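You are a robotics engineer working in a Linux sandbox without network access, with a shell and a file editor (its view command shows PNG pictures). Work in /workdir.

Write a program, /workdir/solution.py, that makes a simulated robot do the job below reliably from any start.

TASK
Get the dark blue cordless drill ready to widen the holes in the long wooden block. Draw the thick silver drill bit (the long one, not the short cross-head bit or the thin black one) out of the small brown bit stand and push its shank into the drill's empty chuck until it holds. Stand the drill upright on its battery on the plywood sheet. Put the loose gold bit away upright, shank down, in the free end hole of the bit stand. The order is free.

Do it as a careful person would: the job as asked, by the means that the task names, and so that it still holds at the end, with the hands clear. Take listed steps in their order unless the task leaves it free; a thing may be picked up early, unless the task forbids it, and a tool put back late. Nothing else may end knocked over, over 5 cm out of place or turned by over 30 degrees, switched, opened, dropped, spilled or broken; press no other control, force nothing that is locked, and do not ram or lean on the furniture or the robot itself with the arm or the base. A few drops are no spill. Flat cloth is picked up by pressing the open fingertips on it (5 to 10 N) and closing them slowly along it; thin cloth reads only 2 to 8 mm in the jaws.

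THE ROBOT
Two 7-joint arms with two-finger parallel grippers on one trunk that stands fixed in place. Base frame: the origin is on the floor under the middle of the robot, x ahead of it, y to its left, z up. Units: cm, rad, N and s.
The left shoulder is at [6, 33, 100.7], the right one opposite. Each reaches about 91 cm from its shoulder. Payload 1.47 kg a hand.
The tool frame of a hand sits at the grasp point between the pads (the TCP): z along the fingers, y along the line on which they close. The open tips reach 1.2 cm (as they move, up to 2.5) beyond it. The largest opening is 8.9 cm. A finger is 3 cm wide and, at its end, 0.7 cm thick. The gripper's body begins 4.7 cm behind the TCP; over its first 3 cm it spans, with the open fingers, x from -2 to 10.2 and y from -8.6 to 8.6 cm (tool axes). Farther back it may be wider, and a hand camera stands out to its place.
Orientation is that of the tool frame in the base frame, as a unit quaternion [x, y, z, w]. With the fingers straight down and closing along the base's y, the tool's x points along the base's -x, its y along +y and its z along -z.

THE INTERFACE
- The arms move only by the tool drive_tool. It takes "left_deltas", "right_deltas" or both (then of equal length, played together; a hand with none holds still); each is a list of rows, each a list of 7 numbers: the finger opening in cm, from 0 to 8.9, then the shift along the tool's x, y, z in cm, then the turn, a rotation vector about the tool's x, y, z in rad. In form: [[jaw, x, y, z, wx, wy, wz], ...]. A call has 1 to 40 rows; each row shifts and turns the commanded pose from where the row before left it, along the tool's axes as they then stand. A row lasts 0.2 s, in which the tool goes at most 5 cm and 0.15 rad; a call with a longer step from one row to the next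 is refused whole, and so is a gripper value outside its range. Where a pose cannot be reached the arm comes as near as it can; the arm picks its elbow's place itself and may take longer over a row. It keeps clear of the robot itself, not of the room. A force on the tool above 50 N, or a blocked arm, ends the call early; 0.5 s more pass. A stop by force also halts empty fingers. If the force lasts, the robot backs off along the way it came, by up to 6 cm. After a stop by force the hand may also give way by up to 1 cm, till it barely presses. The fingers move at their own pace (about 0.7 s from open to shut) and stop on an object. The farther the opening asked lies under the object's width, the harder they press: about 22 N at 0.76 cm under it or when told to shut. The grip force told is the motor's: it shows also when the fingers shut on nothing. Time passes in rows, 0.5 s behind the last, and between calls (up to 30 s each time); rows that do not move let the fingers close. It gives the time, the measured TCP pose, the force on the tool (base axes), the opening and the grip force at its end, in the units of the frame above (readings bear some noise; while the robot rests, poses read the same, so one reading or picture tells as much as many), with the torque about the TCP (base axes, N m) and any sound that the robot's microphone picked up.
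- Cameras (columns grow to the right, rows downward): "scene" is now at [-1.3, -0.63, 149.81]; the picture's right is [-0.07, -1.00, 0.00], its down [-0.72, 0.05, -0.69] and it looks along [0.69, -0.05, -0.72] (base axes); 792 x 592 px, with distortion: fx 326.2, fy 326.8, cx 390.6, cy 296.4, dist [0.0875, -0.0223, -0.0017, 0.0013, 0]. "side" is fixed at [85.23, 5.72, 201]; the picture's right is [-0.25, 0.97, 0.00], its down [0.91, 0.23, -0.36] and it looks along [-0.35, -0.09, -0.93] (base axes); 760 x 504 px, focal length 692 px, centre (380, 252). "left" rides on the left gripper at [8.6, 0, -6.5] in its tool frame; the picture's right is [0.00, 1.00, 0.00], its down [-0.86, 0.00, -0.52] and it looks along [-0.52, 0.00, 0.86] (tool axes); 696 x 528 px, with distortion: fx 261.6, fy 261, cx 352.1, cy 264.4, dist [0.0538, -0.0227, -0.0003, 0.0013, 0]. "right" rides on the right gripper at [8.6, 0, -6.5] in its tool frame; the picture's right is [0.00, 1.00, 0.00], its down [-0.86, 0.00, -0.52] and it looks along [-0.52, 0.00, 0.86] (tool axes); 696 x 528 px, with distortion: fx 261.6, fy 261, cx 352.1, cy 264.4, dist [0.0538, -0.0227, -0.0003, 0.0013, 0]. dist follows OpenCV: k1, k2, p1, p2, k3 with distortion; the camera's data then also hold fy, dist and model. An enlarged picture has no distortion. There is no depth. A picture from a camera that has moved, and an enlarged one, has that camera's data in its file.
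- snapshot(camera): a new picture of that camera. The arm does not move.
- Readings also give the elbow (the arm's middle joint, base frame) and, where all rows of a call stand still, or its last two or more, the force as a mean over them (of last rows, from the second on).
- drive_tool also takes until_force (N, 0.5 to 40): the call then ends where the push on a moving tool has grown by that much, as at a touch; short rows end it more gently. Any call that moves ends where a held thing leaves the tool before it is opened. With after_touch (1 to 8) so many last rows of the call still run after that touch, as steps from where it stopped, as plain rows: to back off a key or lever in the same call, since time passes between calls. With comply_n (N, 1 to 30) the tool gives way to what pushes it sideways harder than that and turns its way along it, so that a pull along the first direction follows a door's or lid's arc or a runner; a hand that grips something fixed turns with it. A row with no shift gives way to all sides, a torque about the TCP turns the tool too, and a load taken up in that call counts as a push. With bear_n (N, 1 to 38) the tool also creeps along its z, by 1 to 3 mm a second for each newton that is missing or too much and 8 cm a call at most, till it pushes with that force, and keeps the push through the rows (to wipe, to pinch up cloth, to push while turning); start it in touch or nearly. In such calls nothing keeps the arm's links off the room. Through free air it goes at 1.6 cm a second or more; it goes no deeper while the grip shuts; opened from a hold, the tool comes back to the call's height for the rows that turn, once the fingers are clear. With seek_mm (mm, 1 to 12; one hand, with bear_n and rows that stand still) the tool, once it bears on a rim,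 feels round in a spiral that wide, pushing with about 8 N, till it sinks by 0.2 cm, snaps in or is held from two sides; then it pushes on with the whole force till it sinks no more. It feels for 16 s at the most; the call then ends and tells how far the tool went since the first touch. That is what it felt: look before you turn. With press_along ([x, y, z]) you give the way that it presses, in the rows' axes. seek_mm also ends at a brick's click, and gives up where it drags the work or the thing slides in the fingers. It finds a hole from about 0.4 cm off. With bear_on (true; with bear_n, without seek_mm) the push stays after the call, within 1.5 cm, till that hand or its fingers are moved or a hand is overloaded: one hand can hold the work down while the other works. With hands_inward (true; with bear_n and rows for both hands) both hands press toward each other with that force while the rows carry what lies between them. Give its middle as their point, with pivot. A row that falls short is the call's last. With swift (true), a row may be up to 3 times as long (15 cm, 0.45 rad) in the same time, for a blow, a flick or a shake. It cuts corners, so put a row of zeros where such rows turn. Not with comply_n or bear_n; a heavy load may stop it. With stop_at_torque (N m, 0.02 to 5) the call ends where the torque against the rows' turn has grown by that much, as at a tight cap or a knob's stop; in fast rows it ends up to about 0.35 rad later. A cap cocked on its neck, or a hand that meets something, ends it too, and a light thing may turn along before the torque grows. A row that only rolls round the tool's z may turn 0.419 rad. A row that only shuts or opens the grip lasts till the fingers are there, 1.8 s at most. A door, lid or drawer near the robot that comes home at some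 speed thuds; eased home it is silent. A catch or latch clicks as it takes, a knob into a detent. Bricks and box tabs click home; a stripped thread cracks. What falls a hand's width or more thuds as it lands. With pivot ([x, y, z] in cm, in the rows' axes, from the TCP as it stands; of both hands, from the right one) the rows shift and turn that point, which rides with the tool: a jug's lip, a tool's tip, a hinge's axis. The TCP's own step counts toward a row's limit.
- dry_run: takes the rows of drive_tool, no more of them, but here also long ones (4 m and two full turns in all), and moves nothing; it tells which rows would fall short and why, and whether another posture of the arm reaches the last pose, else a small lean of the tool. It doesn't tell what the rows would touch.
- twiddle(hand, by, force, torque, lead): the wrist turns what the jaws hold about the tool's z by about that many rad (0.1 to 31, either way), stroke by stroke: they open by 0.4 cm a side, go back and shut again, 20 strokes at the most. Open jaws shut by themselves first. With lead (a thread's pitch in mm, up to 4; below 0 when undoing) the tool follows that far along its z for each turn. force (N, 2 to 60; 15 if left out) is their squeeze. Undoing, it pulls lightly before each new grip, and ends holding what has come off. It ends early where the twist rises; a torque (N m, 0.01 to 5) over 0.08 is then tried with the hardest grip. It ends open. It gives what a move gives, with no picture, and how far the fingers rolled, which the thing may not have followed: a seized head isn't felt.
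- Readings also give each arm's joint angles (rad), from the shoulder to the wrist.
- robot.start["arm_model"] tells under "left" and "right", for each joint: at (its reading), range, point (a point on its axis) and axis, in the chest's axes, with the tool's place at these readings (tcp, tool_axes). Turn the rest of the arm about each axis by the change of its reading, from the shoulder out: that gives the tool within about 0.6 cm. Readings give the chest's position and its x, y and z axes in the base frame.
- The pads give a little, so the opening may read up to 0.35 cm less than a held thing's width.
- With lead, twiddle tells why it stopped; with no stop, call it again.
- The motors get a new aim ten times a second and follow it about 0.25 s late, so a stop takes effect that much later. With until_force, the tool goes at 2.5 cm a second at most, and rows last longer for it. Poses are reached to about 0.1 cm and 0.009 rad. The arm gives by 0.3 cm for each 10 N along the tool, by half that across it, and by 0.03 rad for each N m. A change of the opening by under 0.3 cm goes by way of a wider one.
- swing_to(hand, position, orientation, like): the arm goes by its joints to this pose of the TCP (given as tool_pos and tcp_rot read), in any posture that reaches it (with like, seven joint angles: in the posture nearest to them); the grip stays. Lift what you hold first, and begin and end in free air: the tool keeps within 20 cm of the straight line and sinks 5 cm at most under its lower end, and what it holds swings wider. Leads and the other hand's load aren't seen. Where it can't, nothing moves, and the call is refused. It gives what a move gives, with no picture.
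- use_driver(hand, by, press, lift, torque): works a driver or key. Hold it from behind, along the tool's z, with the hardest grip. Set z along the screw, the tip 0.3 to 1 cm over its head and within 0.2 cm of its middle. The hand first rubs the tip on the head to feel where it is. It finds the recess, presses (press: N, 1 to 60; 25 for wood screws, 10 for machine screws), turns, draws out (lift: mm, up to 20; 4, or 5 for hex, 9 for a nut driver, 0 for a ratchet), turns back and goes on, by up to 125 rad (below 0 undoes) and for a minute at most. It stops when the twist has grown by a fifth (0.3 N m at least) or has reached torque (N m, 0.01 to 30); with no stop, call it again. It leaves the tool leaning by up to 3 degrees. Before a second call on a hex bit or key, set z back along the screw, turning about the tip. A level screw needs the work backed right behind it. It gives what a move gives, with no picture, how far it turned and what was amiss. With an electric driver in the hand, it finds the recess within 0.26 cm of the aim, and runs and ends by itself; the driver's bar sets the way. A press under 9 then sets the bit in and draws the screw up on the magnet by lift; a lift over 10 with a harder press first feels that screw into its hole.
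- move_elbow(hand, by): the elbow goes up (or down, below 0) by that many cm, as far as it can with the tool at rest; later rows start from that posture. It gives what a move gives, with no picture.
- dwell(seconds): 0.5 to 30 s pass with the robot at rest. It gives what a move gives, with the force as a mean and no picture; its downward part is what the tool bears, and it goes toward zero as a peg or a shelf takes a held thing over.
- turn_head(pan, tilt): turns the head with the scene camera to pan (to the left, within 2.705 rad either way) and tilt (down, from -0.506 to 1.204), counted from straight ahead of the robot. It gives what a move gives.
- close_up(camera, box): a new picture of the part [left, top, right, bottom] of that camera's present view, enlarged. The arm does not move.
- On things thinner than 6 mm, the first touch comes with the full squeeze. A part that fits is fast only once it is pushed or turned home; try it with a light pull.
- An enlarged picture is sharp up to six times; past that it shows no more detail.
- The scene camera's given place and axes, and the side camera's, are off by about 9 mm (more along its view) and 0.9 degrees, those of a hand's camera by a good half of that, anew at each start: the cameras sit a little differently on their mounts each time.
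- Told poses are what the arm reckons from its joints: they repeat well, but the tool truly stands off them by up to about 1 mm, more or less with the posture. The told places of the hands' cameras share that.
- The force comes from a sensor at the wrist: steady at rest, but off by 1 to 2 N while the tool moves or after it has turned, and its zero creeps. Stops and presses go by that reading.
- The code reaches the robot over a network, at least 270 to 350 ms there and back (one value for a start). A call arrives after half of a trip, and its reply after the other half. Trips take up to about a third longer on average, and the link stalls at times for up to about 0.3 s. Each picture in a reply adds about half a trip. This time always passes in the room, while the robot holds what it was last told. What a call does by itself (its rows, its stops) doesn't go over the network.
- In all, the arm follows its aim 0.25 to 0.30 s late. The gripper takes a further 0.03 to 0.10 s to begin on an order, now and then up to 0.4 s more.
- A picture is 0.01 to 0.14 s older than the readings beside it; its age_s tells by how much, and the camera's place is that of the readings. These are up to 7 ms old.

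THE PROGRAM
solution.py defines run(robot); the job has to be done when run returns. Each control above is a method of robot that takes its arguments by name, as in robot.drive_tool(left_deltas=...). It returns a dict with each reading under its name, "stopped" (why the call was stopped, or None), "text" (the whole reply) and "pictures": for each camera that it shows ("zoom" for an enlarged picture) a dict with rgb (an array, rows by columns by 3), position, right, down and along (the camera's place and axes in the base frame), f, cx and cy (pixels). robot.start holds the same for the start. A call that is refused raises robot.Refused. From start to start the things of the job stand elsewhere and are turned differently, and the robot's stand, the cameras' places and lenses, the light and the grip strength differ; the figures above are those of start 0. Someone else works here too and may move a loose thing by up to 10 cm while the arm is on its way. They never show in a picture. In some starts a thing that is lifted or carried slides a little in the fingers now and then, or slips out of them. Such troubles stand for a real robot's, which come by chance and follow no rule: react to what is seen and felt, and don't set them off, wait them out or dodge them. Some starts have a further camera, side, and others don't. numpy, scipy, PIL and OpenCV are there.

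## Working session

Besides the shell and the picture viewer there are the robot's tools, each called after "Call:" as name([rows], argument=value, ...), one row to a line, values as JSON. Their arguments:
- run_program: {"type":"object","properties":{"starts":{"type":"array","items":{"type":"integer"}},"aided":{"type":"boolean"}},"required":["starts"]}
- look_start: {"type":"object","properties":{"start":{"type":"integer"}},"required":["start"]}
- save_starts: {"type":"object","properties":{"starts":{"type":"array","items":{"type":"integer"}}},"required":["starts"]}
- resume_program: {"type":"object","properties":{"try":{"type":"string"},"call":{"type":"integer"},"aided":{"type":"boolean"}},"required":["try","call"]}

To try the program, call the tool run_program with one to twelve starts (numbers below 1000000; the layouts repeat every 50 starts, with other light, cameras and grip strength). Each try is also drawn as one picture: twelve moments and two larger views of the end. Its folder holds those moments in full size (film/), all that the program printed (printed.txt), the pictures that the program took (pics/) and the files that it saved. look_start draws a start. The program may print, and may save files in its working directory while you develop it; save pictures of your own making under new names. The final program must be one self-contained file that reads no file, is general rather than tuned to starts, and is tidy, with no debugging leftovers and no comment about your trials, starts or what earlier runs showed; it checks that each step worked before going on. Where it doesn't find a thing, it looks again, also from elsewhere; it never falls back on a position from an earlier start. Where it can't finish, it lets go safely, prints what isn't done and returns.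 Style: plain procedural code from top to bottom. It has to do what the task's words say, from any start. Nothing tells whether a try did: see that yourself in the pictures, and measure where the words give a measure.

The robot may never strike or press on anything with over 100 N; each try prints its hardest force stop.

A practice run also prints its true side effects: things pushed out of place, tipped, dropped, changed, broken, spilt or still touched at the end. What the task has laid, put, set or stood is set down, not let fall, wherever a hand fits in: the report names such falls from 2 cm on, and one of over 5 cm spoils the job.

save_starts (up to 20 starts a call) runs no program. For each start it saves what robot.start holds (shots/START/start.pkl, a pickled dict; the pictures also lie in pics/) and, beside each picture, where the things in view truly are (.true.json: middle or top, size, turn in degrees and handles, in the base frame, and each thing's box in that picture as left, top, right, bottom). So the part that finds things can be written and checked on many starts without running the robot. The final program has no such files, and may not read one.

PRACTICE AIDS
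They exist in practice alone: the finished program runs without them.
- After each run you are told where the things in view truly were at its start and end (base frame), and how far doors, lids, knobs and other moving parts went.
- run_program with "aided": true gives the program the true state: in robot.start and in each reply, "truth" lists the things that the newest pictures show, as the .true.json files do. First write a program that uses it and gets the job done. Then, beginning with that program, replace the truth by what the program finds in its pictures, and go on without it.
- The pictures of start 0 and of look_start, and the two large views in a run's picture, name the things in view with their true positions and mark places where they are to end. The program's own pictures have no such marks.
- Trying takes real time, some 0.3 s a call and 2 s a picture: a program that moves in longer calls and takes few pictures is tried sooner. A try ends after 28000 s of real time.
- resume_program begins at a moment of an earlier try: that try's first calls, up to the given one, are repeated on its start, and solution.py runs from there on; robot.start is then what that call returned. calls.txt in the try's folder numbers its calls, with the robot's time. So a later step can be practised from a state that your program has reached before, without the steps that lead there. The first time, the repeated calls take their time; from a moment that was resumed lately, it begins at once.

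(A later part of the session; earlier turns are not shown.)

```bash
cd /workdir && ls && wc -l src/*.py && cat src/a_head.py src/b_geom.py
```

```text
base.py
kin.py
lg.sh
lq.sh
lt.sh
m1.py
m2.py
mk.sh
mont.py
off.py
pics
runs
shots
solution.py
src
src_old1
start0
t1.py
t2.py
t3.py
t4.py
t5.py
t6.py
t7.py
t8.py
tab.py
v
x1.py
x2.py
x3.py
x4.py
x5.py
x6.py
x7.py
x8.py
x9.py
xl.py
   34 src/a_head.py
  325 src/b_geom.py
   90 src/c_see.py
   49 src/d_cal.py
   43 src/dbg.py
  244 src/e_find.py
  402 src/g_steps.py
    7 src/wrap.py
 1194 total
"""Stand the drill on the plywood, fit the silver bit into its chuck and put the gold bit away.

Lengths are in cm in the base frame; a pose is a pair (position, rotation matrix).
"""
import itertools

import cv2
import numpy as np
from scipy import ndimage
from scipy.optimize import least_squares, minimize
from scipy.spatial.transform import Rotation

UP = np.array([0.0, 0.0, 1.0])
WIDE = 8.9                      # largest finger opening
PINCH = 1.6                     # opening round a thin bit
FINGER_END = 2.45               # tips of nearly shut fingers beyond the TCP
PLYWOOD_THICK = 1.2
BLOCK_HEIGHT = 10.1
RING_HEIGHT, RING_RADIUS = 28.55, 2.45
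CHUCK_RISE, CHUCK_REACH = 2.65, 5.85  # the chuck's mouth above and ahead of the ring's middle
BORE_RADIUS = 0.4
STAND_HEIGHT, HOLE_DEPTH, HOLE_RADIUS = 3.4, 2.4, 0.45
SLOTS = (5.25, 1.75, -1.75, -5.25)  # holes along the stand, the free end first
BIT_LENGTH = 9.5
SURVEY_VIEWS = ((15, 0, 73, 180), (-8, -60, 60, 90), (15, 30, 60, 90), (-8, 0, 45, 0),  # y of the aim; yaw, pitch, roll
                (15, -30, 60, -90), (15, 0, 73, 0), (-8, -90, 55, 0), (15, -90, 45, 0))
EYE = np.array([8.6, 0, -6.5])  # the hand's camera and its axes, in tool axes
EYE_AXES = np.array([[0, -0.8563, -0.5165], [1, 0, 0], [0, -0.5165, 0.8563]])


class Trouble(Exception):
    """A step did not work."""


# ---------------------------------------------------------------- geometry

def unit(v):
    v = np.asarray(v, float)
    return v / np.linalg.norm(v, axis=-1, keepdims=True)


def turn(axis, angle):
    return Rotation.from_rotvec(np.multiply.outer(angle, axis)).as_matrix()


def turn_between(first, second):
    """The rotation vector, in the first frame's axes, that leads to the second."""
    return Rotation.from_matrix(first.T @ second).as_rotvec()


def apply(rotations, vectors):
    return np.einsum('...ij,...j->...i', rotations, vectors)


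def heading(yaw):
    return np.stack([np.cos(yaw), np.sin(yaw), np.zeros_like(yaw)], -1)


def yaw_of(v):
    return np.arctan2(v[1], v[0])


def wrap(angle):
    return (angle + np.pi) % (2 * np.pi) - np.pi


def pointing(yaw, pitch, roll=0.0):
    """Tool axes with the fingers toward yaw and pitch below level; without roll the camera is on top."""
    return Rotation.from_euler('ZYZ', [yaw, np.pi / 2 + pitch, np.pi + roll]).as_matrix()


def between(first, second, step, swing, eased=False):
    """Poses after the first up to the second, evenly spaced or with a gentle start and stop."""
    shift, spin = second[0] - first[0], turn_between(first[1], second[1])
    count = int(max(np.linalg.norm(shift) / step, np.linalg.norm(spin) / swing)) + 1
    parts = np.linspace(0, 1, count + 1)
    if eased:
        parts = (1 - np.cos(np.linspace(0, np.pi, min(count + 10, 40) + 1))) / 2
    return [(first[0] + shift * part, first[1] @ turn(spin, part)) for part in parts[1:]]


# ---------------------------------------------------------------- arm model and clearance

def forward(model, joints):
    """TCP, tool axes, joint points and joint axes for rows of joint angles."""
    joints = np.atleast_2d(joints)
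    rotation, shift = np.tile(np.eye(3), (len(joints), 1, 1)), np.zeros((len(joints), 3))
    points, axes = [], []
    for point, axis, angles in zip(model['point'], model['axis'], (joints - model['at']).T):
        points.append(rotation @ point + shift)
        axes.append(rotation @ axis)
        rotation = rotation @ turn(axis, angles)
        shift = points[-1] - rotation @ point
    return rotation @ model['tcp'] + shift, rotation @ model['tool_axes'].T, np.stack(points, 1), np.stack(axes, 1)


def angle_about(axis, u, v):
    return np.arctan2(np.cross(u, v) @ axis, np.sum(u * v, -1) - (u @ axis) * (v @ axis))


def two_turns(a, b, u, v, sign):
    """Angles about the square axes b and then a that take u to v, and whether there are any."""
    rest = np.sum(u * u, -1) - (v @ a) ** 2 - (u @ b) ** 2
    middle = np.outer(v @ a, a) + np.outer(u @ b, b) + np.outer(sign * np.sqrt(np.maximum(rest, 0)), np.cross(a, b))
    return angle_about(a, middle, v), angle_about(b, u, middle), rest >= 0


def postures(model, pose):
    """Joint angles that reach a pose, sampled over the last joint's range."""
    axis, point = model['axis'], model['point']
    low, high = model['range'].T
    grid = np.meshgrid(np.linspace(low[6], high[6], 120) - model['at'][6], [1, -1], [1, -1])
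    q7, wrist_side, shoulder_side = (g.ravel() for g in grid)
    whole, last = pose[1] @ model['tool_axes'], turn(axis[6], q7)
    span = last @ (whole.T @ (point[0] - pose[0]) + model['tcp'] - point[6]) + point[6] - point[5]
    upper, fore = point[0] - point[3], point[5] - point[3]
    cosine = (upper @ upper + fore @ fore - np.sum(span * span, 1)) / (2 * np.linalg.norm(upper) * np.linalg.norm(fore))
    bend = angle_about(axis[3], upper, fore)
    q4 = np.sign(bend) * np.arccos(np.clip(cosine, -1, 1)) - bend
    q6, q5, solved = two_turns(-axis[5], -axis[4], turn(axis[3], -q4) @ upper - fore, span, wrist_side)
    root = whole @ (turn(axis[3], q4) @ turn(axis[4], q5) @ turn(axis[5], q6) @ last).transpose(0, 2, 1)
    q1, q2, _ = two_turns(axis[0], axis[1], np.tile(axis[2], (len(root), 1)), root @ axis[2], shoulder_side)
    q3 = angle_about(axis[2], axis[1], (turn(axis[0], q1) @ turn(axis[1], q2)).transpose(0, 2, 1) @ root @ axis[1])
    joints = (np.column_stack([q1, q2, q3, q4, q5, q6, q7]) + model['at'] - low) % (2 * np.pi) + low
    return joints[solved & (abs(cosine) < 1) & (joints > low + 0.2).all(1) & (joints < high - 0.2).all(1)]


def follow(model, joints, pose):
    """Least joint motion to a nearby pose, and what is still missing from it."""
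    for _ in range(3):
        tcp, tool, points, axes = forward(model, joints)
        miss = np.hstack([(pose[0] - tcp) / 30, np.cross(tool, pose[1][None], axis=1).sum(2) / 2])
        effect = np.concatenate([np.cross(axes, tcp[:, None] - points) / 30, axes], 2)
        damped = effect.transpose(0, 2, 1) @ effect + 0.002 * np.eye(6)
        joints = joints + (effect @ np.linalg.solve(damped, miss[..., None]))[..., 0]
    return joints, np.linalg.norm(miss, axis=1)


def hand_balls(opening):
    """Balls (x, y, z, radius in tool axes) that cover the gripper and its camera."""
    half = opening / 2
    side = [(x, half + 0.4, z, 0.45) for x in (-1.1, 1.1) for z in (2.0, 0.7, -0.6)]
    side += [(0, half + 0.8, -2, 1.3), (0, half + 2.4, -3.4, 1.1), (0, 4.4 + 0.73 * half, -4.8, 1.0),
             (0, 2.9, -7, 2.7), (0, 2.2, -10, 3.3), (0, 1.4, -13.5, 3.9)]
    middle = [(0, 0, -7, 2.7), (0, 0, -17, 4.6), (0, 0, -21, 4.4), (0, 0, -25.5, 5), (9, 0, -8.3, 2.3), (5.5, 0, -11, 1.3)]
    return np.array(side + [(x, -y, z, r) for x, y, z, r in side] + middle)


def arm_balls(model, joints, opening):
    """Centres and radii of the balls that cover the hand and, with room to spare, the arm."""
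    tcp, tool, points, axes = forward(model, joints)
    hand = hand_balls(opening)
    elbow, wrist = points[:, 3], points[:, 5]
    fore = axes[:, 4] * np.sum((elbow - wrist) * axes[:, 4], 1, keepdims=True)
    links = [(elbow, 10), ((elbow + points[:, 0]) / 2, 9), (wrist + fore, 8), (wrist + 0.75 * fore, 8), (wrist + 0.5 * fore, 8)]
    links += [(wrist + part * fore + side * axes[:, 5], 6.5) for part in (0, 0.25) for side in (-4, 4)]
    centres = np.concatenate([tcp[:, None] + hand[:, :3] @ tool.transpose(0, 2, 1), np.stack([c for c, _ in links], 1)], 1)
    return centres, np.r_[hand[:, 3], [r for _, r in links]]


def room_gap(world, centres, radii, ignore=()):
    """Least distance from balls to the desk and the known things, each an upright box."""
    gap = centres[..., 2] - world['desk'] + np.where(radii < 0.5, 3, 0)
    for name, (top, half, yaw) in world['boxes'].items():
        if name not in ignore:
            local = (centres - top) @ turn(UP, yaw)
            outside = np.concatenate([abs(local[..., :2]) - half, local[..., 2:]], -1)
            gap = np.minimum(gap, np.linalg.norm(np.maximum(outside, 0), axis=-1) + np.minimum(outside.max(-1), 0))
    return (gap - radii).min(-1)


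def arm_gap(world, hand, joints, opening, ignore=()):
    """Least distance of an arm in these postures from the room and from the rest of the robot."""
    centres, radii = arm_balls(world['model'][hand], joints, opening)
    other = 'right' if hand == 'left' else 'left'
    others, sizes = arm_balls(world['model'][other], joints_now(world, other), world['read'][other + '_opening'])
    apart = np.linalg.norm(centres[:, :, None] - others[0], axis=-1) - radii[:, None] - sizes
    neck = np.hypot(centres[..., 0] + 11, centres[..., 1]) - radii - 6
    head = np.linalg.norm(centres - [-6, 0, 152], axis=-1) - radii - 12
    above = centres - world['model'][other]['point'][0]
    shoulder = np.linalg.norm(np.maximum(above, [-np.inf, -np.inf, 0]), axis=-1) - radii - 15
    refused = [20 * (np.linalg.norm(joints - posture, axis=-1) - 0.3) for posture in world['refused']]
    return np.min([room_gap(world, centres, radii, ignore), apart.min((1, 2)), np.min([neck, head, shoulder], (0, 2)), *refused], 0)


def strain(model, joints):
    """How awkward postures are: near joint limits, stretched out, or with the elbow low."""
    low, high = model['range'].T
    near = np.maximum(0.55 - np.minimum(joints - low, high - joints), 0)
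    points = forward(model, joints)[2]
    sag = np.maximum(points[:, 0, 2] + 10 - points[:, 3, 2], 0)
    return (25 * (near ** 2).sum(1) + 25 * np.maximum(0.85 - joints[:, 3], 0) ** 2 + 0.3 * joints[:, 2] ** 2
            + 0.05 * sag ** 2 + 100 * (near.max(1) > 0.37))


def rate_path(world, hand, path, opening, ignore=(), starts=None):
    """The best posture from which the arm can go straight from pose to pose, and its cost."""
    model = world['model'][hand]
    if starts is None:
        starts = postures(model, path[0])
        if len(starts) == 0:
            return None, np.inf
        starts = starts[np.argsort(strain(model, starts))[:40]]
    joints, gap, worst = starts, arm_gap(world, hand, starts, opening, ignore), strain(model, starts)
    for first, second in zip(path, path[1:]):
        for pose in between(first, second, 3.0, 0.12):
            after, miss = follow(model, joints, pose)
            jerk = np.maximum(abs(after - joints).max(1) - 0.25, 0)
            worst = np.maximum(worst, strain(model, after) + 30 * jerk + 100 * (miss > 0.01))
            joints, gap = after, np.minimum(gap, arm_gap(world, hand, after, opening, ignore))
    cost = worst + 2 * np.maximum(2 - gap, 0) ** 2 + 100 * (gap < 0.2)
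    cost += 0.04 * ((starts - joints_now(world, hand)) ** 2).sum(1)
    return starts[cost.argmin()], cost.min()


def choose_path(world, hand, options, opening, ignore=()):
    """Of (own cost, path, tag) options, the best as (posture, path, tag, cost)."""
    best = (None, None, None, 90)
    balls = hand_balls(opening)
    for own, path, tag in sorted(options, key=lambda option: option[0]):
        gap = min(room_gap(world, place + balls[:, :3] @ tool.T, balls[:, 3], ignore) for place, tool in path)
        if gap > 0.2 and own + 2 * max(2 - gap, 0) ** 2 < best[3] - 0.3:
            start, cost = rate_path(world, hand, path, opening, ignore)
            if own + cost < best[3]:
                best = (start, path, tag, own + cost)
    if best[0] is None:
        raise Trouble(f'the {hand} arm has no clear way there')
    return best


# ---------------------------------------------------------------- moving

def joints_now(world, hand):
    return np.array(world['read'][hand + '_joint angles'])


def pose_now(world, hand):
    read = world['read']
    return read[hand + '_tool_pos'] + world['offset'][hand], Rotation.from_quat(read[hand + '_tcp_rot']).as_matrix()


def force_now(world, hand):
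    return np.array(world['read'][hand + '_contact_force'])


def play(world, hand, rows, **options):
    """Run rows without their finger opening; tell whether the call was stopped."""
    rows = [[world['jaw'][hand], *map(float, row)] for row in rows]
    for first in range(0, len(rows), 40):
        world['read'] = world['robot'].drive_tool(**{hand + '_deltas': rows[first:first + 40]}, **options)
        if world['read']['stopped']:
            return True
    return False


def rest(world, hand, rows=2):
    play(world, hand, [np.zeros(6)] * rows)


def set_jaw(world, hand, opening):
    world['jaw'][hand] = opening
    rest(world, hand, 3)
    return world['read'][hand + '_opening']


def glide(world, hand, path, step=3.0, swing=0.1, eased=False, **options):
    """Go straight from pose to pose; tell whether the move was stopped."""
    poses = [pose_now(world, hand)]
    for pose in path:
        poses += between(poses[-1], pose, step, swing, eased)
    rows = [np.r_[a[1].T @ (b[0] - a[0]), turn_between(a[1], b[1])] for a, b in zip(poses, poses[1:])]
    return play(world, hand, rows, **options)


def shift_by(world, hand, shift, step=2.0, **options):
    place, tool = pose_now(world, hand)
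    return glide(world, hand, [(place + shift, tool)], step, **options)


def holds(world, hand):
    return world['jaw'][hand] == 0 and world['read'][hand + '_opening'] > 0.3


def travel_gap(world, hand, joints):
    """The arm's clearance in these postures, with that of a bit in its fingers."""
    gap = arm_gap(world, hand, joints, world['read'][hand + '_opening'])
    if hand == 'left' and holds(world, hand):
        tcp, tool = forward(world['model'][hand], joints)[:2]
        gap = np.minimum(gap, room_gap(world, (tcp + tool @ world['held'][0])[:, None], np.ones(1)))
    return gap


def travel(world, hand, goal):
    """Go by the joints to a posture, on a detour where the direct way is not clear; tell whether it got there."""
    model, start = world['model'][hand], joints_now(world, hand)
    low, high = model['range'].T
    random = np.random.default_rng(0)
    ends = travel_gap(world, hand, np.array([start, goal]))
    wanted = np.minimum(np.minimum(ends[0] + 0.3 * np.arange(40), ends[1] + 0.3 * np.arange(40)[::-1]) - 0.5, 9)
    best, least = None, np.inf
    for spread in np.linspace(0, 0.8, 150):
        via = np.clip((start + goal) / 2 + spread * random.normal(size=7), low + 0.25, high - 0.25)
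        way = np.vstack([np.linspace(start, via, 20), np.linspace(via, goal, 20)])
        gap = travel_gap(world, hand, way)
        tcp = forward(model, way)[0]
        detour = np.linalg.norm(np.diff(tcp, axis=0), axis=1).sum() - np.linalg.norm(tcp[-1] - tcp[0])
        cost = max((wanted - gap).max(), 0) + spread + 0.03 * detour
        if cost < least and gap.min() > min(ends.min() - 0.5, 2):
            best, least = way, cost
        if least < spread + 0.3:
            break
    if best is None:
        raise Trouble(f'the {hand} arm has no clear way to its next posture')
    done = 0
    while done < 39:
        for stop in range(39, done, -1):
            tcp, tool = forward(model, best[done:stop + 1])[:2]
            straight = abs(best[done:stop + 1] - np.linspace(best[done], best[stop], len(tcp))).max() < 0.08
            bulge = np.linalg.norm(tcp - np.linspace(tcp[0], tcp[-1], len(tcp)), axis=1).max()
            if straight and bulge < 15 and tcp[:, 2].min() > min(tcp[0, 2], tcp[-1, 2]) - 3:
                break
        try:
            world['read'] = world['robot'].swing_to(hand=hand, position=tcp[-1].tolist(), like=best[stop].tolist(),
                                                    orientation=Rotation.from_matrix(tool[-1]).as_quat().tolist())
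        except world['robot'].Refused:
            world['refused'].append(best[stop])
            return False
        if world['read']['stopped']:
            raise Trouble(f'the {hand} arm was stopped on its way')
        done = stop
    return True


def reach(world, hand, options, opening, ignore=()):
    """Bring the hand to the beginning of the best of these paths; give that path and its tag."""
    world['refused'] = []
    for _ in range(6):
        start, path, tag, _ = choose_path(world, hand, options, opening, ignore)
        if travel(world, hand, start):
            world['refused'] = []
            return path, tag
    raise Trouble(f'the {hand} arm cannot swing there')


def new_world(robot):
    start = robot.start
    models = {}
    for hand in ('left', 'right'):
        model = {key: np.array(value, float) for key, value in start['arm_model'][hand].items()}
        model['axis'] = unit(model['axis'])
        model['point'] += start['chest position']
        model['tcp'] += start['chest position']
        models[hand] = model
    return {'robot': robot, 'read': start, 'model': models, 'jaw': {'left': WIDE, 'right': WIDE}, 'boxes': {}, 'desk': 75.0,
            'mount': {camera: np.zeros(6) for camera in ('left', 'right', 'scene')}, 'whole': {}, 'refused': [],
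            'offset': {'left': np.zeros(3), 'right': np.zeros(3)}, 'fitted': False,
            'orders': [order for order in itertools.permutations(range(4)) if order[0] == 0]}
```

```bash
cd /workdir && cat src/g_steps.py
```

```text
# ---------------------------------------------------------------- keeping track of things

def park(world, hand):
    side = 1 if hand == 'left' else -1
    reach(world, hand, [(0, [(np.array([30.0, 52 * side, 118]), pointing(-0.9 * side, 0.7))], None)], WIDE)


def note_drill(world, ring, yaw, doubt=0.0):
    world['drill'] = (ring, yaw)
    world['boxes']['drill'] = (ring + 1.5 * heading(yaw) + 4.6 * UP, np.array([4.5, 3.2]) + doubt, yaw)
    world['boxes']['battery'] = (ring + 2.3 * heading(yaw) - 21 * UP, np.array([6.5, 3.8]), yaw)
    if world['fitted']:
        world['boxes']['fitted bit'] = (ring + 9.5 * heading(yaw) + 3.3 * UP, np.array([3.8, 0.8]) + doubt, yaw)


def note_stand(world, middle, yaw, heights=(BIT_LENGTH - HOLE_DEPTH,) * 4):
    world['stand'] = (middle, yaw)
    world['boxes']['stand'] = (middle, np.array([7, 3]), yaw)
    for slot, (along, height) in enumerate(zip(SLOTS, heights)):
        world['boxes'][slot] = (middle + along * heading(yaw) + height * UP, np.array([0.3, 0.3]), yaw)


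def look_around(world):
    """Pictures of the whole desk from all round, taken from above everything that may stand on it."""
    world['boxes']['unseen'] = (np.array([78, 0, 110]), np.array([40, 90]), 0.0)
    pictures = []
    for side, *angles in SURVEY_VIEWS:
        try:
            reach(world, 'left', [(0, [eye_pose(np.array([58, side, 76]), *angles, 58)], None)], WIDE)
        except Trouble:
            continue
        rest(world, 'left', 1)
        pictures.append(snap(world, 'left'))
    del world['boxes']['unseen']
    return pictures + [snap(world, 'scene')]


def search(world, name, near, find, *details):
    """Find a thing in wide views of the place where it was last, or else in views from all round."""
    found = find(world, [look_from(world, near, yaw, dip, 40, 40) for yaw, dip in ((-1.6, 55), (-0.8, 80), (0, 55))], *details)
    found = found or find(world, look_around(world), *details)
    if found is None:
        raise Trouble(f'the {name} is not in sight')
    return found


def survey(world):
    """Calibrate the cameras on pictures of the desk, and find the larger things in them."""
    world['boxes'] = {'unseen': (np.array([78, 0, 110]), np.array([40, 90]), 0.0)}
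    world['read'] = world['robot'].turn_head(pan=0.05, tilt=0.85)
    park(world, 'right')
    pictures = look_around(world)
    if len(pictures) < 6:
        raise Trouble('too few views of the desk could be taken')
    calibrate(world, pictures)
    world['grey'] = {'left': desk_tint(world, pictures[:-1]), 'scene': desk_tint(world, pictures[-1:])}
    find_fixtures(world, pictures)
    drill, stand = find_drill(world, pictures), find_stand(world, pictures)
    if drill is None or stand is None:
        raise Trouble('the drill or the bit stand is not in sight')
    note_drill(world, *drill)
    note_stand(world, *stand)


def locate_drill(world):
    note_drill(world, *world['drill'], doubt=10)
    note_drill(world, *search(world, 'upright drill', world['drill'][0] - 5 * UP, find_drill))


def locate_chuck(world):
    """The mouth of the chuck and the direction into it."""
    ring, yaw = world['drill']
    near = ring + CHUCK_RISE * UP + CHUCK_REACH * heading(yaw)
    pictures = [look_from(world, (near + ring) / 2, yaw + np.pi + side, dip, 21, 5.5) for side, dip in ((0, 45), (0, 17), (-0.6, 30))]
    keep('chuck', world, pictures)
    mouth = locate_hole(pictures, sheet_of_points(near, (2.5, 2), 0.015, heading(yaw + np.pi / 2), -UP), BORE_RADIUS)
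    ring = find_ring(world, pictures, ring, 2.5)
    if mouth is None or ring is None:
        raise Trouble("the chuck's mouth is not in sight")
    note_drill(world, ring, yaw_of(mouth - ring))
    return mouth, -heading(yaw_of(mouth - ring))


def view_stand(world):
    """Pictures of the stand from the side and from above."""
    middle, yaw = world['stand']
    across = min(yaw + np.pi / 2, yaw - np.pi / 2, key=lambda angle: heading(angle) @ ([6, 45, 0] - middle))
    return [look_from(world, middle + 2 * UP, across + side, dip, 28, 9) for side, dip in ((0, 50), (np.pi, 80))]


def locate_stand(world):
    """Measure the stand afresh; give its free end hole and the silver bit's slot, or None once that is empty."""
    note_stand(world, *search(world, 'bit stand', world['stand'][0], find_stand))
    pictures = view_stand(world)
    keep('stand', world, pictures)
    middle, yaw = world['stand']
    found = fit_stand(world, pictures, sheet_of_points(middle, (11, 11), 0.07), yaw + np.radians(np.arange(-8, 8.1, 0.7)))
    if found is None or np.linalg.norm(found[0] - middle) > 1.5:
        raise Trouble('the bit stand has moved')
    readings = [(angle, read_stand(world, pictures, found[0], angle)) for angle in (found[1], found[1] + np.pi)]
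    (yaw, looks), order = max(itertools.product(readings, world['orders']), key=lambda pair: pair[0][1][list(pair[1][:3])].trace())
    world['orders'] = [order]
    free, _, cross_head, silver = order
    heights = np.full(4, BIT_LENGTH - HOLE_DEPTH)
    heights[[free, cross_head, silver]] *= [0, 0.7, looks[silver, 0] < 0.6]
    note_stand(world, found[0], yaw, heights)
    hole = locate_hole(pictures, sheet_of_points(found[0] + SLOTS[free] * heading(yaw), (1.2, 1.2), 0.015), HOLE_RADIUS)
    return hole, silver if heights[silver] else None


# ---------------------------------------------------------------- the drill

def on_plywood(world):
    return np.linalg.norm(world['spots'][:, :2] - world['drill'][0][:2], axis=1).min() < 7


def ease_off(world, hand):
    """Give way to what presses on the opened fingers, until nothing does."""
    for _ in range(10):
        rest(world, hand, 3)
        push = np.array(world['read'][hand + '_mean force'])
        if np.linalg.norm(push) < 0.8:
            return
        shift_by(world, hand, 0.7 * unit(push), 0.3)


def carry_options(world):
    """Ways to take the drill by its body just under the chuck, lift it over the block and set it on the plywood."""
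    (ring, yaw), spots = world['drill'], world['spots']
    options = []
    for ahead, slant, pitch, facing in itertools.product((57, 53), (95, 105, 115), (0.21, 0.35), (165, 175, 185, 195)):
        spot = spots[np.linalg.norm(spots[:, :2] - (ahead, spots[:, 1].max() - 2), axis=1).argmin()]
        tool, last = pointing(yaw + np.radians(slant), pitch), pointing(np.radians(facing + slant), pitch)
        grip, end = ring - 1.05 * UP + 0.3 * tool[:, 2], spot + (RING_HEIGHT - 1.05) * UP
        path = [(grip - 8 * tool[:, 2] + 10 * UP, tool), (grip - 8 * tool[:, 2], tool), (grip, tool), (grip + 13 * UP, tool),
                (end + 12 * UP, last), (end + 2.5 * UP, last), (end - 2 * UP, last), (end - 2 * UP - 8 * heading(yaw_of(last[:, 2])), last)]
        options.append((0.003 * (facing - 165) ** 2 + 0.2 * (slant - 95) + 10 * (pitch - 0.21) + 0.3 * (57 - ahead), path, (slant, pitch, facing)))
    return options


def carry_drill(world):
    ring = world['drill'][0]
    note_drill(world, *world['drill'], doubt=10)
    path, (slant, _, facing) = reach(world, 'left', carry_options(world), WIDE, ['drill'])
    print('carry', slant, _, facing, path[5][0])
    set_jaw(world, 'left', WIDE)
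    for place, tool in path[1:3]:
        seen = find_ring(world, [snap(world, 'left')], ring, 0.8)
        if seen is None:
            glide(world, 'left', path[:1])
            return
        glide(world, 'left', [(place + seen - ring, tool)], 2)
    if 5 < set_jaw(world, 'left', 0) < 6.4:
        rel(world, 'grip')
        for pose, step in zip(path[3:6], (2, 1, 2)):
            if glide(world, 'left', [pose], step, eased=True):
                break
            rel(world, 'carry')
        if holds(world, 'left'):
            shift_by(world, 'left', (path[2][0][2] - 1 - pose_now(world, 'left')[0][2]) * UP, 0.2, until_force=6)
            shift_by(world, 'left', -0.4 * UP, 0.15)
            for opening, drop in ((6.8, 1.3), (WIDE, 0)):
                set_jaw(world, 'left', opening)
                shift_by(world, 'left', -drop * UP, 0.3)
                ease_off(world, 'left')
    set_jaw(world, 'left', WIDE)
    place, tool = pose_now(world, 'left')
    note_drill(world, np.r_[place[:2], ring[2] + PLYWOOD_THICK], yaw_of(tool[:, 2]) - np.radians(slant))
    shift_by(world, 'left', -8 * heading(yaw_of(tool[:, 2])))
    shift_by(world, 'left', (path[3][0][2] - place[2]) * UP)
    rel(world, 'free')


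def stand_drill(world):
    """Carry the drill onto the plywood and see it standing there."""
    if world['boxes']['drill'][1][0] > 5:
        locate_drill(world)
    if not on_plywood(world):
        carry_drill(world)
        locate_drill(world)
    if not on_plywood(world):
        raise Trouble('the drill is not on the plywood yet')


def steady_drill(world):
    """Take hold of the standing drill with the right hand and swivel its chuck toward the left hand."""
    ring, yaw = world['drill']
    pivot = ring + 1.5 * heading(yaw)
    options = []
    for facing, slant in itertools.product(np.radians([140, 150, 160]), np.radians([90, 105, 120])):
        yaws = yaw + np.linspace(0, wrap(facing - yaw), 4)
        arc = [(pivot - 1.5 * heading(angle) - 2.75 * UP, pointing(angle - slant, 0.21)) for angle in yaws]
        options.append((5 * facing + 15 * slant, [(arc[0][0] - 10 * arc[0][1][:, 2], arc[0][1])] + arc, facing))
    look_from(world, ring, -0.9, 55, 38, 10)
    path, facing = reach(world, 'right', options, WIDE, ['drill'])
    if find_ring(world, [snap(world, 'left', ring, 10)], ring, 0.8) is None:
        locate_drill(world)
        raise Trouble('the drill has moved')
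    glide(world, 'right', path[1:2], 2)
    if not 5 < set_jaw(world, 'right', 0) < 6.4:
        release_drill(world)
        raise Trouble('the right hand missed the drill')
    glide(world, 'right', path[2:], 1, 0.05)
    note_drill(world, pivot - 1.5 * heading(facing), facing)


def release_drill(world):
    set_jaw(world, 'right', WIDE)
    shift_by(world, 'right', -10 * pose_now(world, 'right')[1][:, 2])
    park(world, 'right')
    locate_drill(world)


# ---------------------------------------------------------------- the bits

def draw_bit(world, slot):
    """Grip a bit in the stand from above and draw it out."""
    middle, yaw = world['stand']
    foot = middle + SLOTS[slot] * heading(yaw) - HOLE_DEPTH * UP
    options = []
    for spin, lean in itertools.product(np.radians(np.arange(0, 360, 30)), np.radians([0, 15, -15, 30, -30, 45, -45])):
        tool = pointing(yaw + spin, np.pi / 2 + lean)
        grip = foot + 7 * UP - 0.7 * tool[:, 2]
        options.append((10 * abs(lean) + 3 * abs(np.sin(spin)), [(grip + 14 * UP, tool), (grip + 6 * UP, tool), (grip, tool)], None))
    path, _ = reach(world, 'left', options, 2.4, [slot])
    set_jaw(world, 'left', 2.4)
    glide(world, 'left', path[1:2])
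    if not stand_has_moved(world, snap(world, 'left')) and not glide(world, 'left', path[2:], 0.4, until_force=4):
        if not 0.62 < set_jaw(world, 'left', 0) < 1:
            set_jaw(world, 'left', 2.4)
        place, tool = pose_now(world, 'left')
        world['held'] = ((foot - place) @ tool * [1, 0, 1], -UP @ path[2][1])
        shift_by(world, 'left', 4 * UP, 0.5)
    glide(world, 'left', path[:1], 2)
    if not holds(world, 'left'):
        raise Trouble('the silver bit did not come out of the stand')


def pick_up_bit(world, kind, near):
    """Pinch a lying bit by its flutes, with the fingertips flat on the surface."""
    middle, yaw = search(world, f'{kind} bit', near, find_lying_bit, kind)
    picture = look_from(world, middle, yaw_of(middle - [6, 33, 0]), 85, 25, 8)
    keep('lying', world, picture, middle, yaw)
    points, yaws = sheet_of_points(middle, (8, 8), 0.06), yaw + np.radians(np.arange(-6, 6.1, 1.5))
    middle, yaw, score = fit_bit(world, [picture], points, kind, yaws)
    way = toward_shank(picture, middle, yaw)
    options = []
    for back, roll in itertools.product((2.5, 1.5, 0.8), (np.pi, 0) if kind == 'silver' else (np.pi,)):
        tool, grip = pointing(yaw_of(way), np.pi / 2, roll), middle - back * way + (FINGER_END - 0.3) * UP
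        options.append((2.5 - back, [(grip + 13 * UP + 4 * way, tool), (grip + 11 * UP, tool), (grip + UP, tool), (grip, tool)], None))
    path, _ = reach(world, 'left', options, PINCH)
    set_jaw(world, 'left', PINCH)
    seen, _, again = fit_bit(world, [snap(world, 'left', middle, 8)], points, kind, yaws)
    if min(score, again) < 0.5 or np.linalg.norm(seen - middle) > 0.8:
        raise Trouble(f'the {kind} bit has moved')
    if not glide(world, 'left', [(place + seen - middle, tool) for place, tool in path[1:3]], 0.5, until_force=4):
        shift_by(world, 'left', -1.6 * UP, 0.1, until_force=3)
        shift_by(world, 'left', -0.25 * UP, 0.1)
        set_jaw(world, 'left', 0)
        place, tool = pose_now(world, 'left')
        along = np.array([np.sign(way @ tool[:, 0]), 0, 0])
        world['held'] = (((seen - place) @ way + BIT_LENGTH / 2) * along + (FINGER_END - 0.3) * UP, along)
    glide(world, 'left', path[1:2], 1, eased=True)
    if not holds(world, 'left'):
        raise Trouble(f'the {kind} bit did not stay in the fingers')


def line_up(world, mouth, inward, radius, standoff):
    """Bring the held bit before a hole and let the head measure the two; give the hole's place and the tool's axes."""
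    sight = unit(mouth - world['whole']['scene']['place'])
    for _ in range(3):
        end, way = world['held']
        aligned, sideways = Rotation.align_vectors([inward], [way])[0].as_matrix(), np.cross([0, 1, 0], way)
        options = []
        for roll, lean in itertools.product(np.radians(np.arange(0, 360, 10)), (0, 0.05, -0.05)):
            tool = turn(inward, roll) @ aligned @ turn([0, 1, 0], lean)
            near = mouth - tool @ end - standoff * inward
            path = [(near + 1.5 * tool @ sideways, tool), (near, tool), (near + (standoff + HOLE_DEPTH) * inward, tool)]
            options.append((10 * max(0.6 - abs(tool[:, 1] @ sight), 0) + 40 * abs(lean), path, lean))
        path, _ = reach(world, 'left', options, 0.8, ['drill'])
        print('line up', _, path[0][1][:, 2], path[0][1][:, 1] @ sight)
        pictures, poses = [], []
        for pose in path[:2]:
            glide(world, 'left', [pose], 1)
            snap(world, 'left')
            pictures.append(snap(world, 'scene', mouth - 0.7 * standoff * inward, standoff + 2))
            poses.append(pose_now(world, 'left'))
        keep('held', world, pictures, poses, mouth, inward)
        if not holds(world, 'left'):
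            raise Trouble('the bit has slipped out')
        world['held'] = find_held_bit(pictures, poses, end, way) or (end, way)
        print('was', end, way)
        slip = angle_about(np.array([0, 1, 0]), way, world['held'][1])
        if abs(slip) < 0.06:
            break
    tool = path[0][1]
    sideways = tool @ sideways
    seen = find_hole(pictures[-1], sheet_of_points(mouth, (1, 1), 0.015, unit(np.cross(tool[:, 1], inward)), tool[:, 1]), radius)
    if seen is not None and world['held'][0] is not end:
        mouth = mouth + (seen - mouth) @ sideways * sideways
    return mouth, tool, pictures[-1]


def depth_in(world, mouth, inward):
    place, tool = pose_now(world, 'left')
    return (place + tool @ world['held'][0] - mouth) @ inward


def feel_for_hole(world, mouth, inward, tool):
    """Try light touches, each at the likeliest place left, till the shank slides in; tell whether it did."""
    end = world['held'][0]
    spots = sheet_of_points(mouth, (0.6, 0.6), 0.02, unit(np.cross(tool[:, 1], inward)), tool[:, 1])
    chance = np.exp(-np.linalg.norm(spots - mouth, axis=-1) / 0.12)
    glide(world, 'left', [(mouth - inward - tool @ end, tool)], 0.4, until_force=4)
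    for _ in range(45):
        aim = spots.reshape(-1, 3)[ndimage.gaussian_filter(chance, 2.5).argmax()] - tool @ end
        back = (pose_now(world, 'left')[0] - 0.25 * inward, tool)
        before = (aim + (depth_in(world, mouth, inward) - 0.25) * inward, tool)
        glide(world, 'left', [back, before, (aim + 1.1 * inward, tool)], 0.06, until_force=3)
        place, actual = pose_now(world, 'left')
        print('peck', (place + actual @ end - mouth) @ tool, world['read']['left_opening'])
        if not holds(world, 'left') or depth_in(world, mouth, inward) > 0.7:
            return holds(world, 'left')
        missed = np.linalg.norm(np.cross(spots - place - actual @ end, inward), axis=-1)
        chance *= 1 - 0.9 * np.exp(-(missed / 0.085) ** 4)
    return False


def push_home(world, mouth, inward):
    """Push the bit into the chuck, harder if need be, till it stands a light pull; tell whether it does."""
    for force in (14, 22, 30):
        shift_by(world, 'left', (3.8 - depth_in(world, mouth, inward)) * inward, 0.1, until_force=force)
        home = 'snap' in world['read'].get('heard', '') or depth_in(world, mouth, inward) > 2.1
        print('push', force, depth_in(world, mouth, inward), home)
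        rest(world, 'left')
        if home and shift_by(world, 'left', -inward, 0.05, until_force=5):
            return holds(world, 'left')
    return False


def fit_silver_bit(world):
    """Push the silver bit into the chuck while the right hand steadies the drill."""
    if not holds(world, 'right'):
        stand_drill(world)
        steady_drill(world)
    mouth, inward = locate_chuck(world)
    if not holds(world, 'left'):
        slot = locate_stand(world)[1]
        if slot is None:
            pick_up_bit(world, 'silver', np.r_[(mouth + world['stand'][0])[:2] / 2, world['desk']])
        else:
            draw_bit(world, slot)
    mouth, tool, _ = line_up(world, mouth, inward, BORE_RADIUS, 5)
    world['fitted'] = feel_for_hole(world, mouth, inward, tool) and push_home(world, mouth, inward)
    if world['fitted']:
        set_jaw(world, 'left', 3)
    shift_by(world, 'left', -8 * inward, 1)
    if not world['fitted']:
        raise Trouble('the silver bit did not go into the chuck')
    note_drill(world, *world['drill'])
    release_drill(world)


def put_gold_bit_away(world):
    """Stand the gold bit in the free end hole and see it there."""
    hole = locate_stand(world)[0]
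    if hole is None:
        raise Trouble('the free end hole is not in sight')
    if not holds(world, 'left'):
        pick_up_bit(world, 'gold', world['stand'][0])
    hole, tool, picture = line_up(world, hole, -UP, HOLE_RADIUS, 9)
    seated = not stand_has_moved(world, picture) and feel_for_hole(world, hole, -UP, tool)
    if seated and shift_by(world, 'left', (HOLE_DEPTH + 0.6 - depth_in(world, hole, -UP)) * tool @ world['held'][1], 0.06, until_force=3):
        print('seated', depth_in(world, hole, -UP))
        set_jaw(world, 'left', PINCH)
        shift_by(world, 'left', -1.5 * tool[:, 2], 0.5)
    shift_by(world, 'left', 10 * UP, 1)
    picture = view_stand(world)[0]
    keep('end', world, picture, hole)
    flutes = sheet_of_points(hole + 3.8 * UP, (0.7, 2.8), 0.05, heading(world['stand'][1]), UP)
    print('gold in', np.nan_to_num(shade(world, picture, flutes, 'gold', False)).max(1).mean())
    if holds(world, 'left') or np.nan_to_num(shade(world, picture, flutes, 'gold', False)).max(1).mean() < 0.8:
        raise Trouble('the gold bit is not in its hole')


def run(robot):
    robot = Spy(robot)
    world = new_world(robot)
    steps = (('finding the things on the desk', survey), ('standing the drill on the plywood', stand_drill),
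             ('fitting the silver bit', fit_silver_bit), ('putting the gold bit away', put_gold_bit_away))
    for name, step in steps:
        for _ in range(3):
            try:
                step(world)
                break
            except (Trouble, robot.Refused) as trouble:
                print(f'Trouble in {name}: {trouble}')
        else:
            print(f'Not done: {name}')
    park(world, 'left')
```

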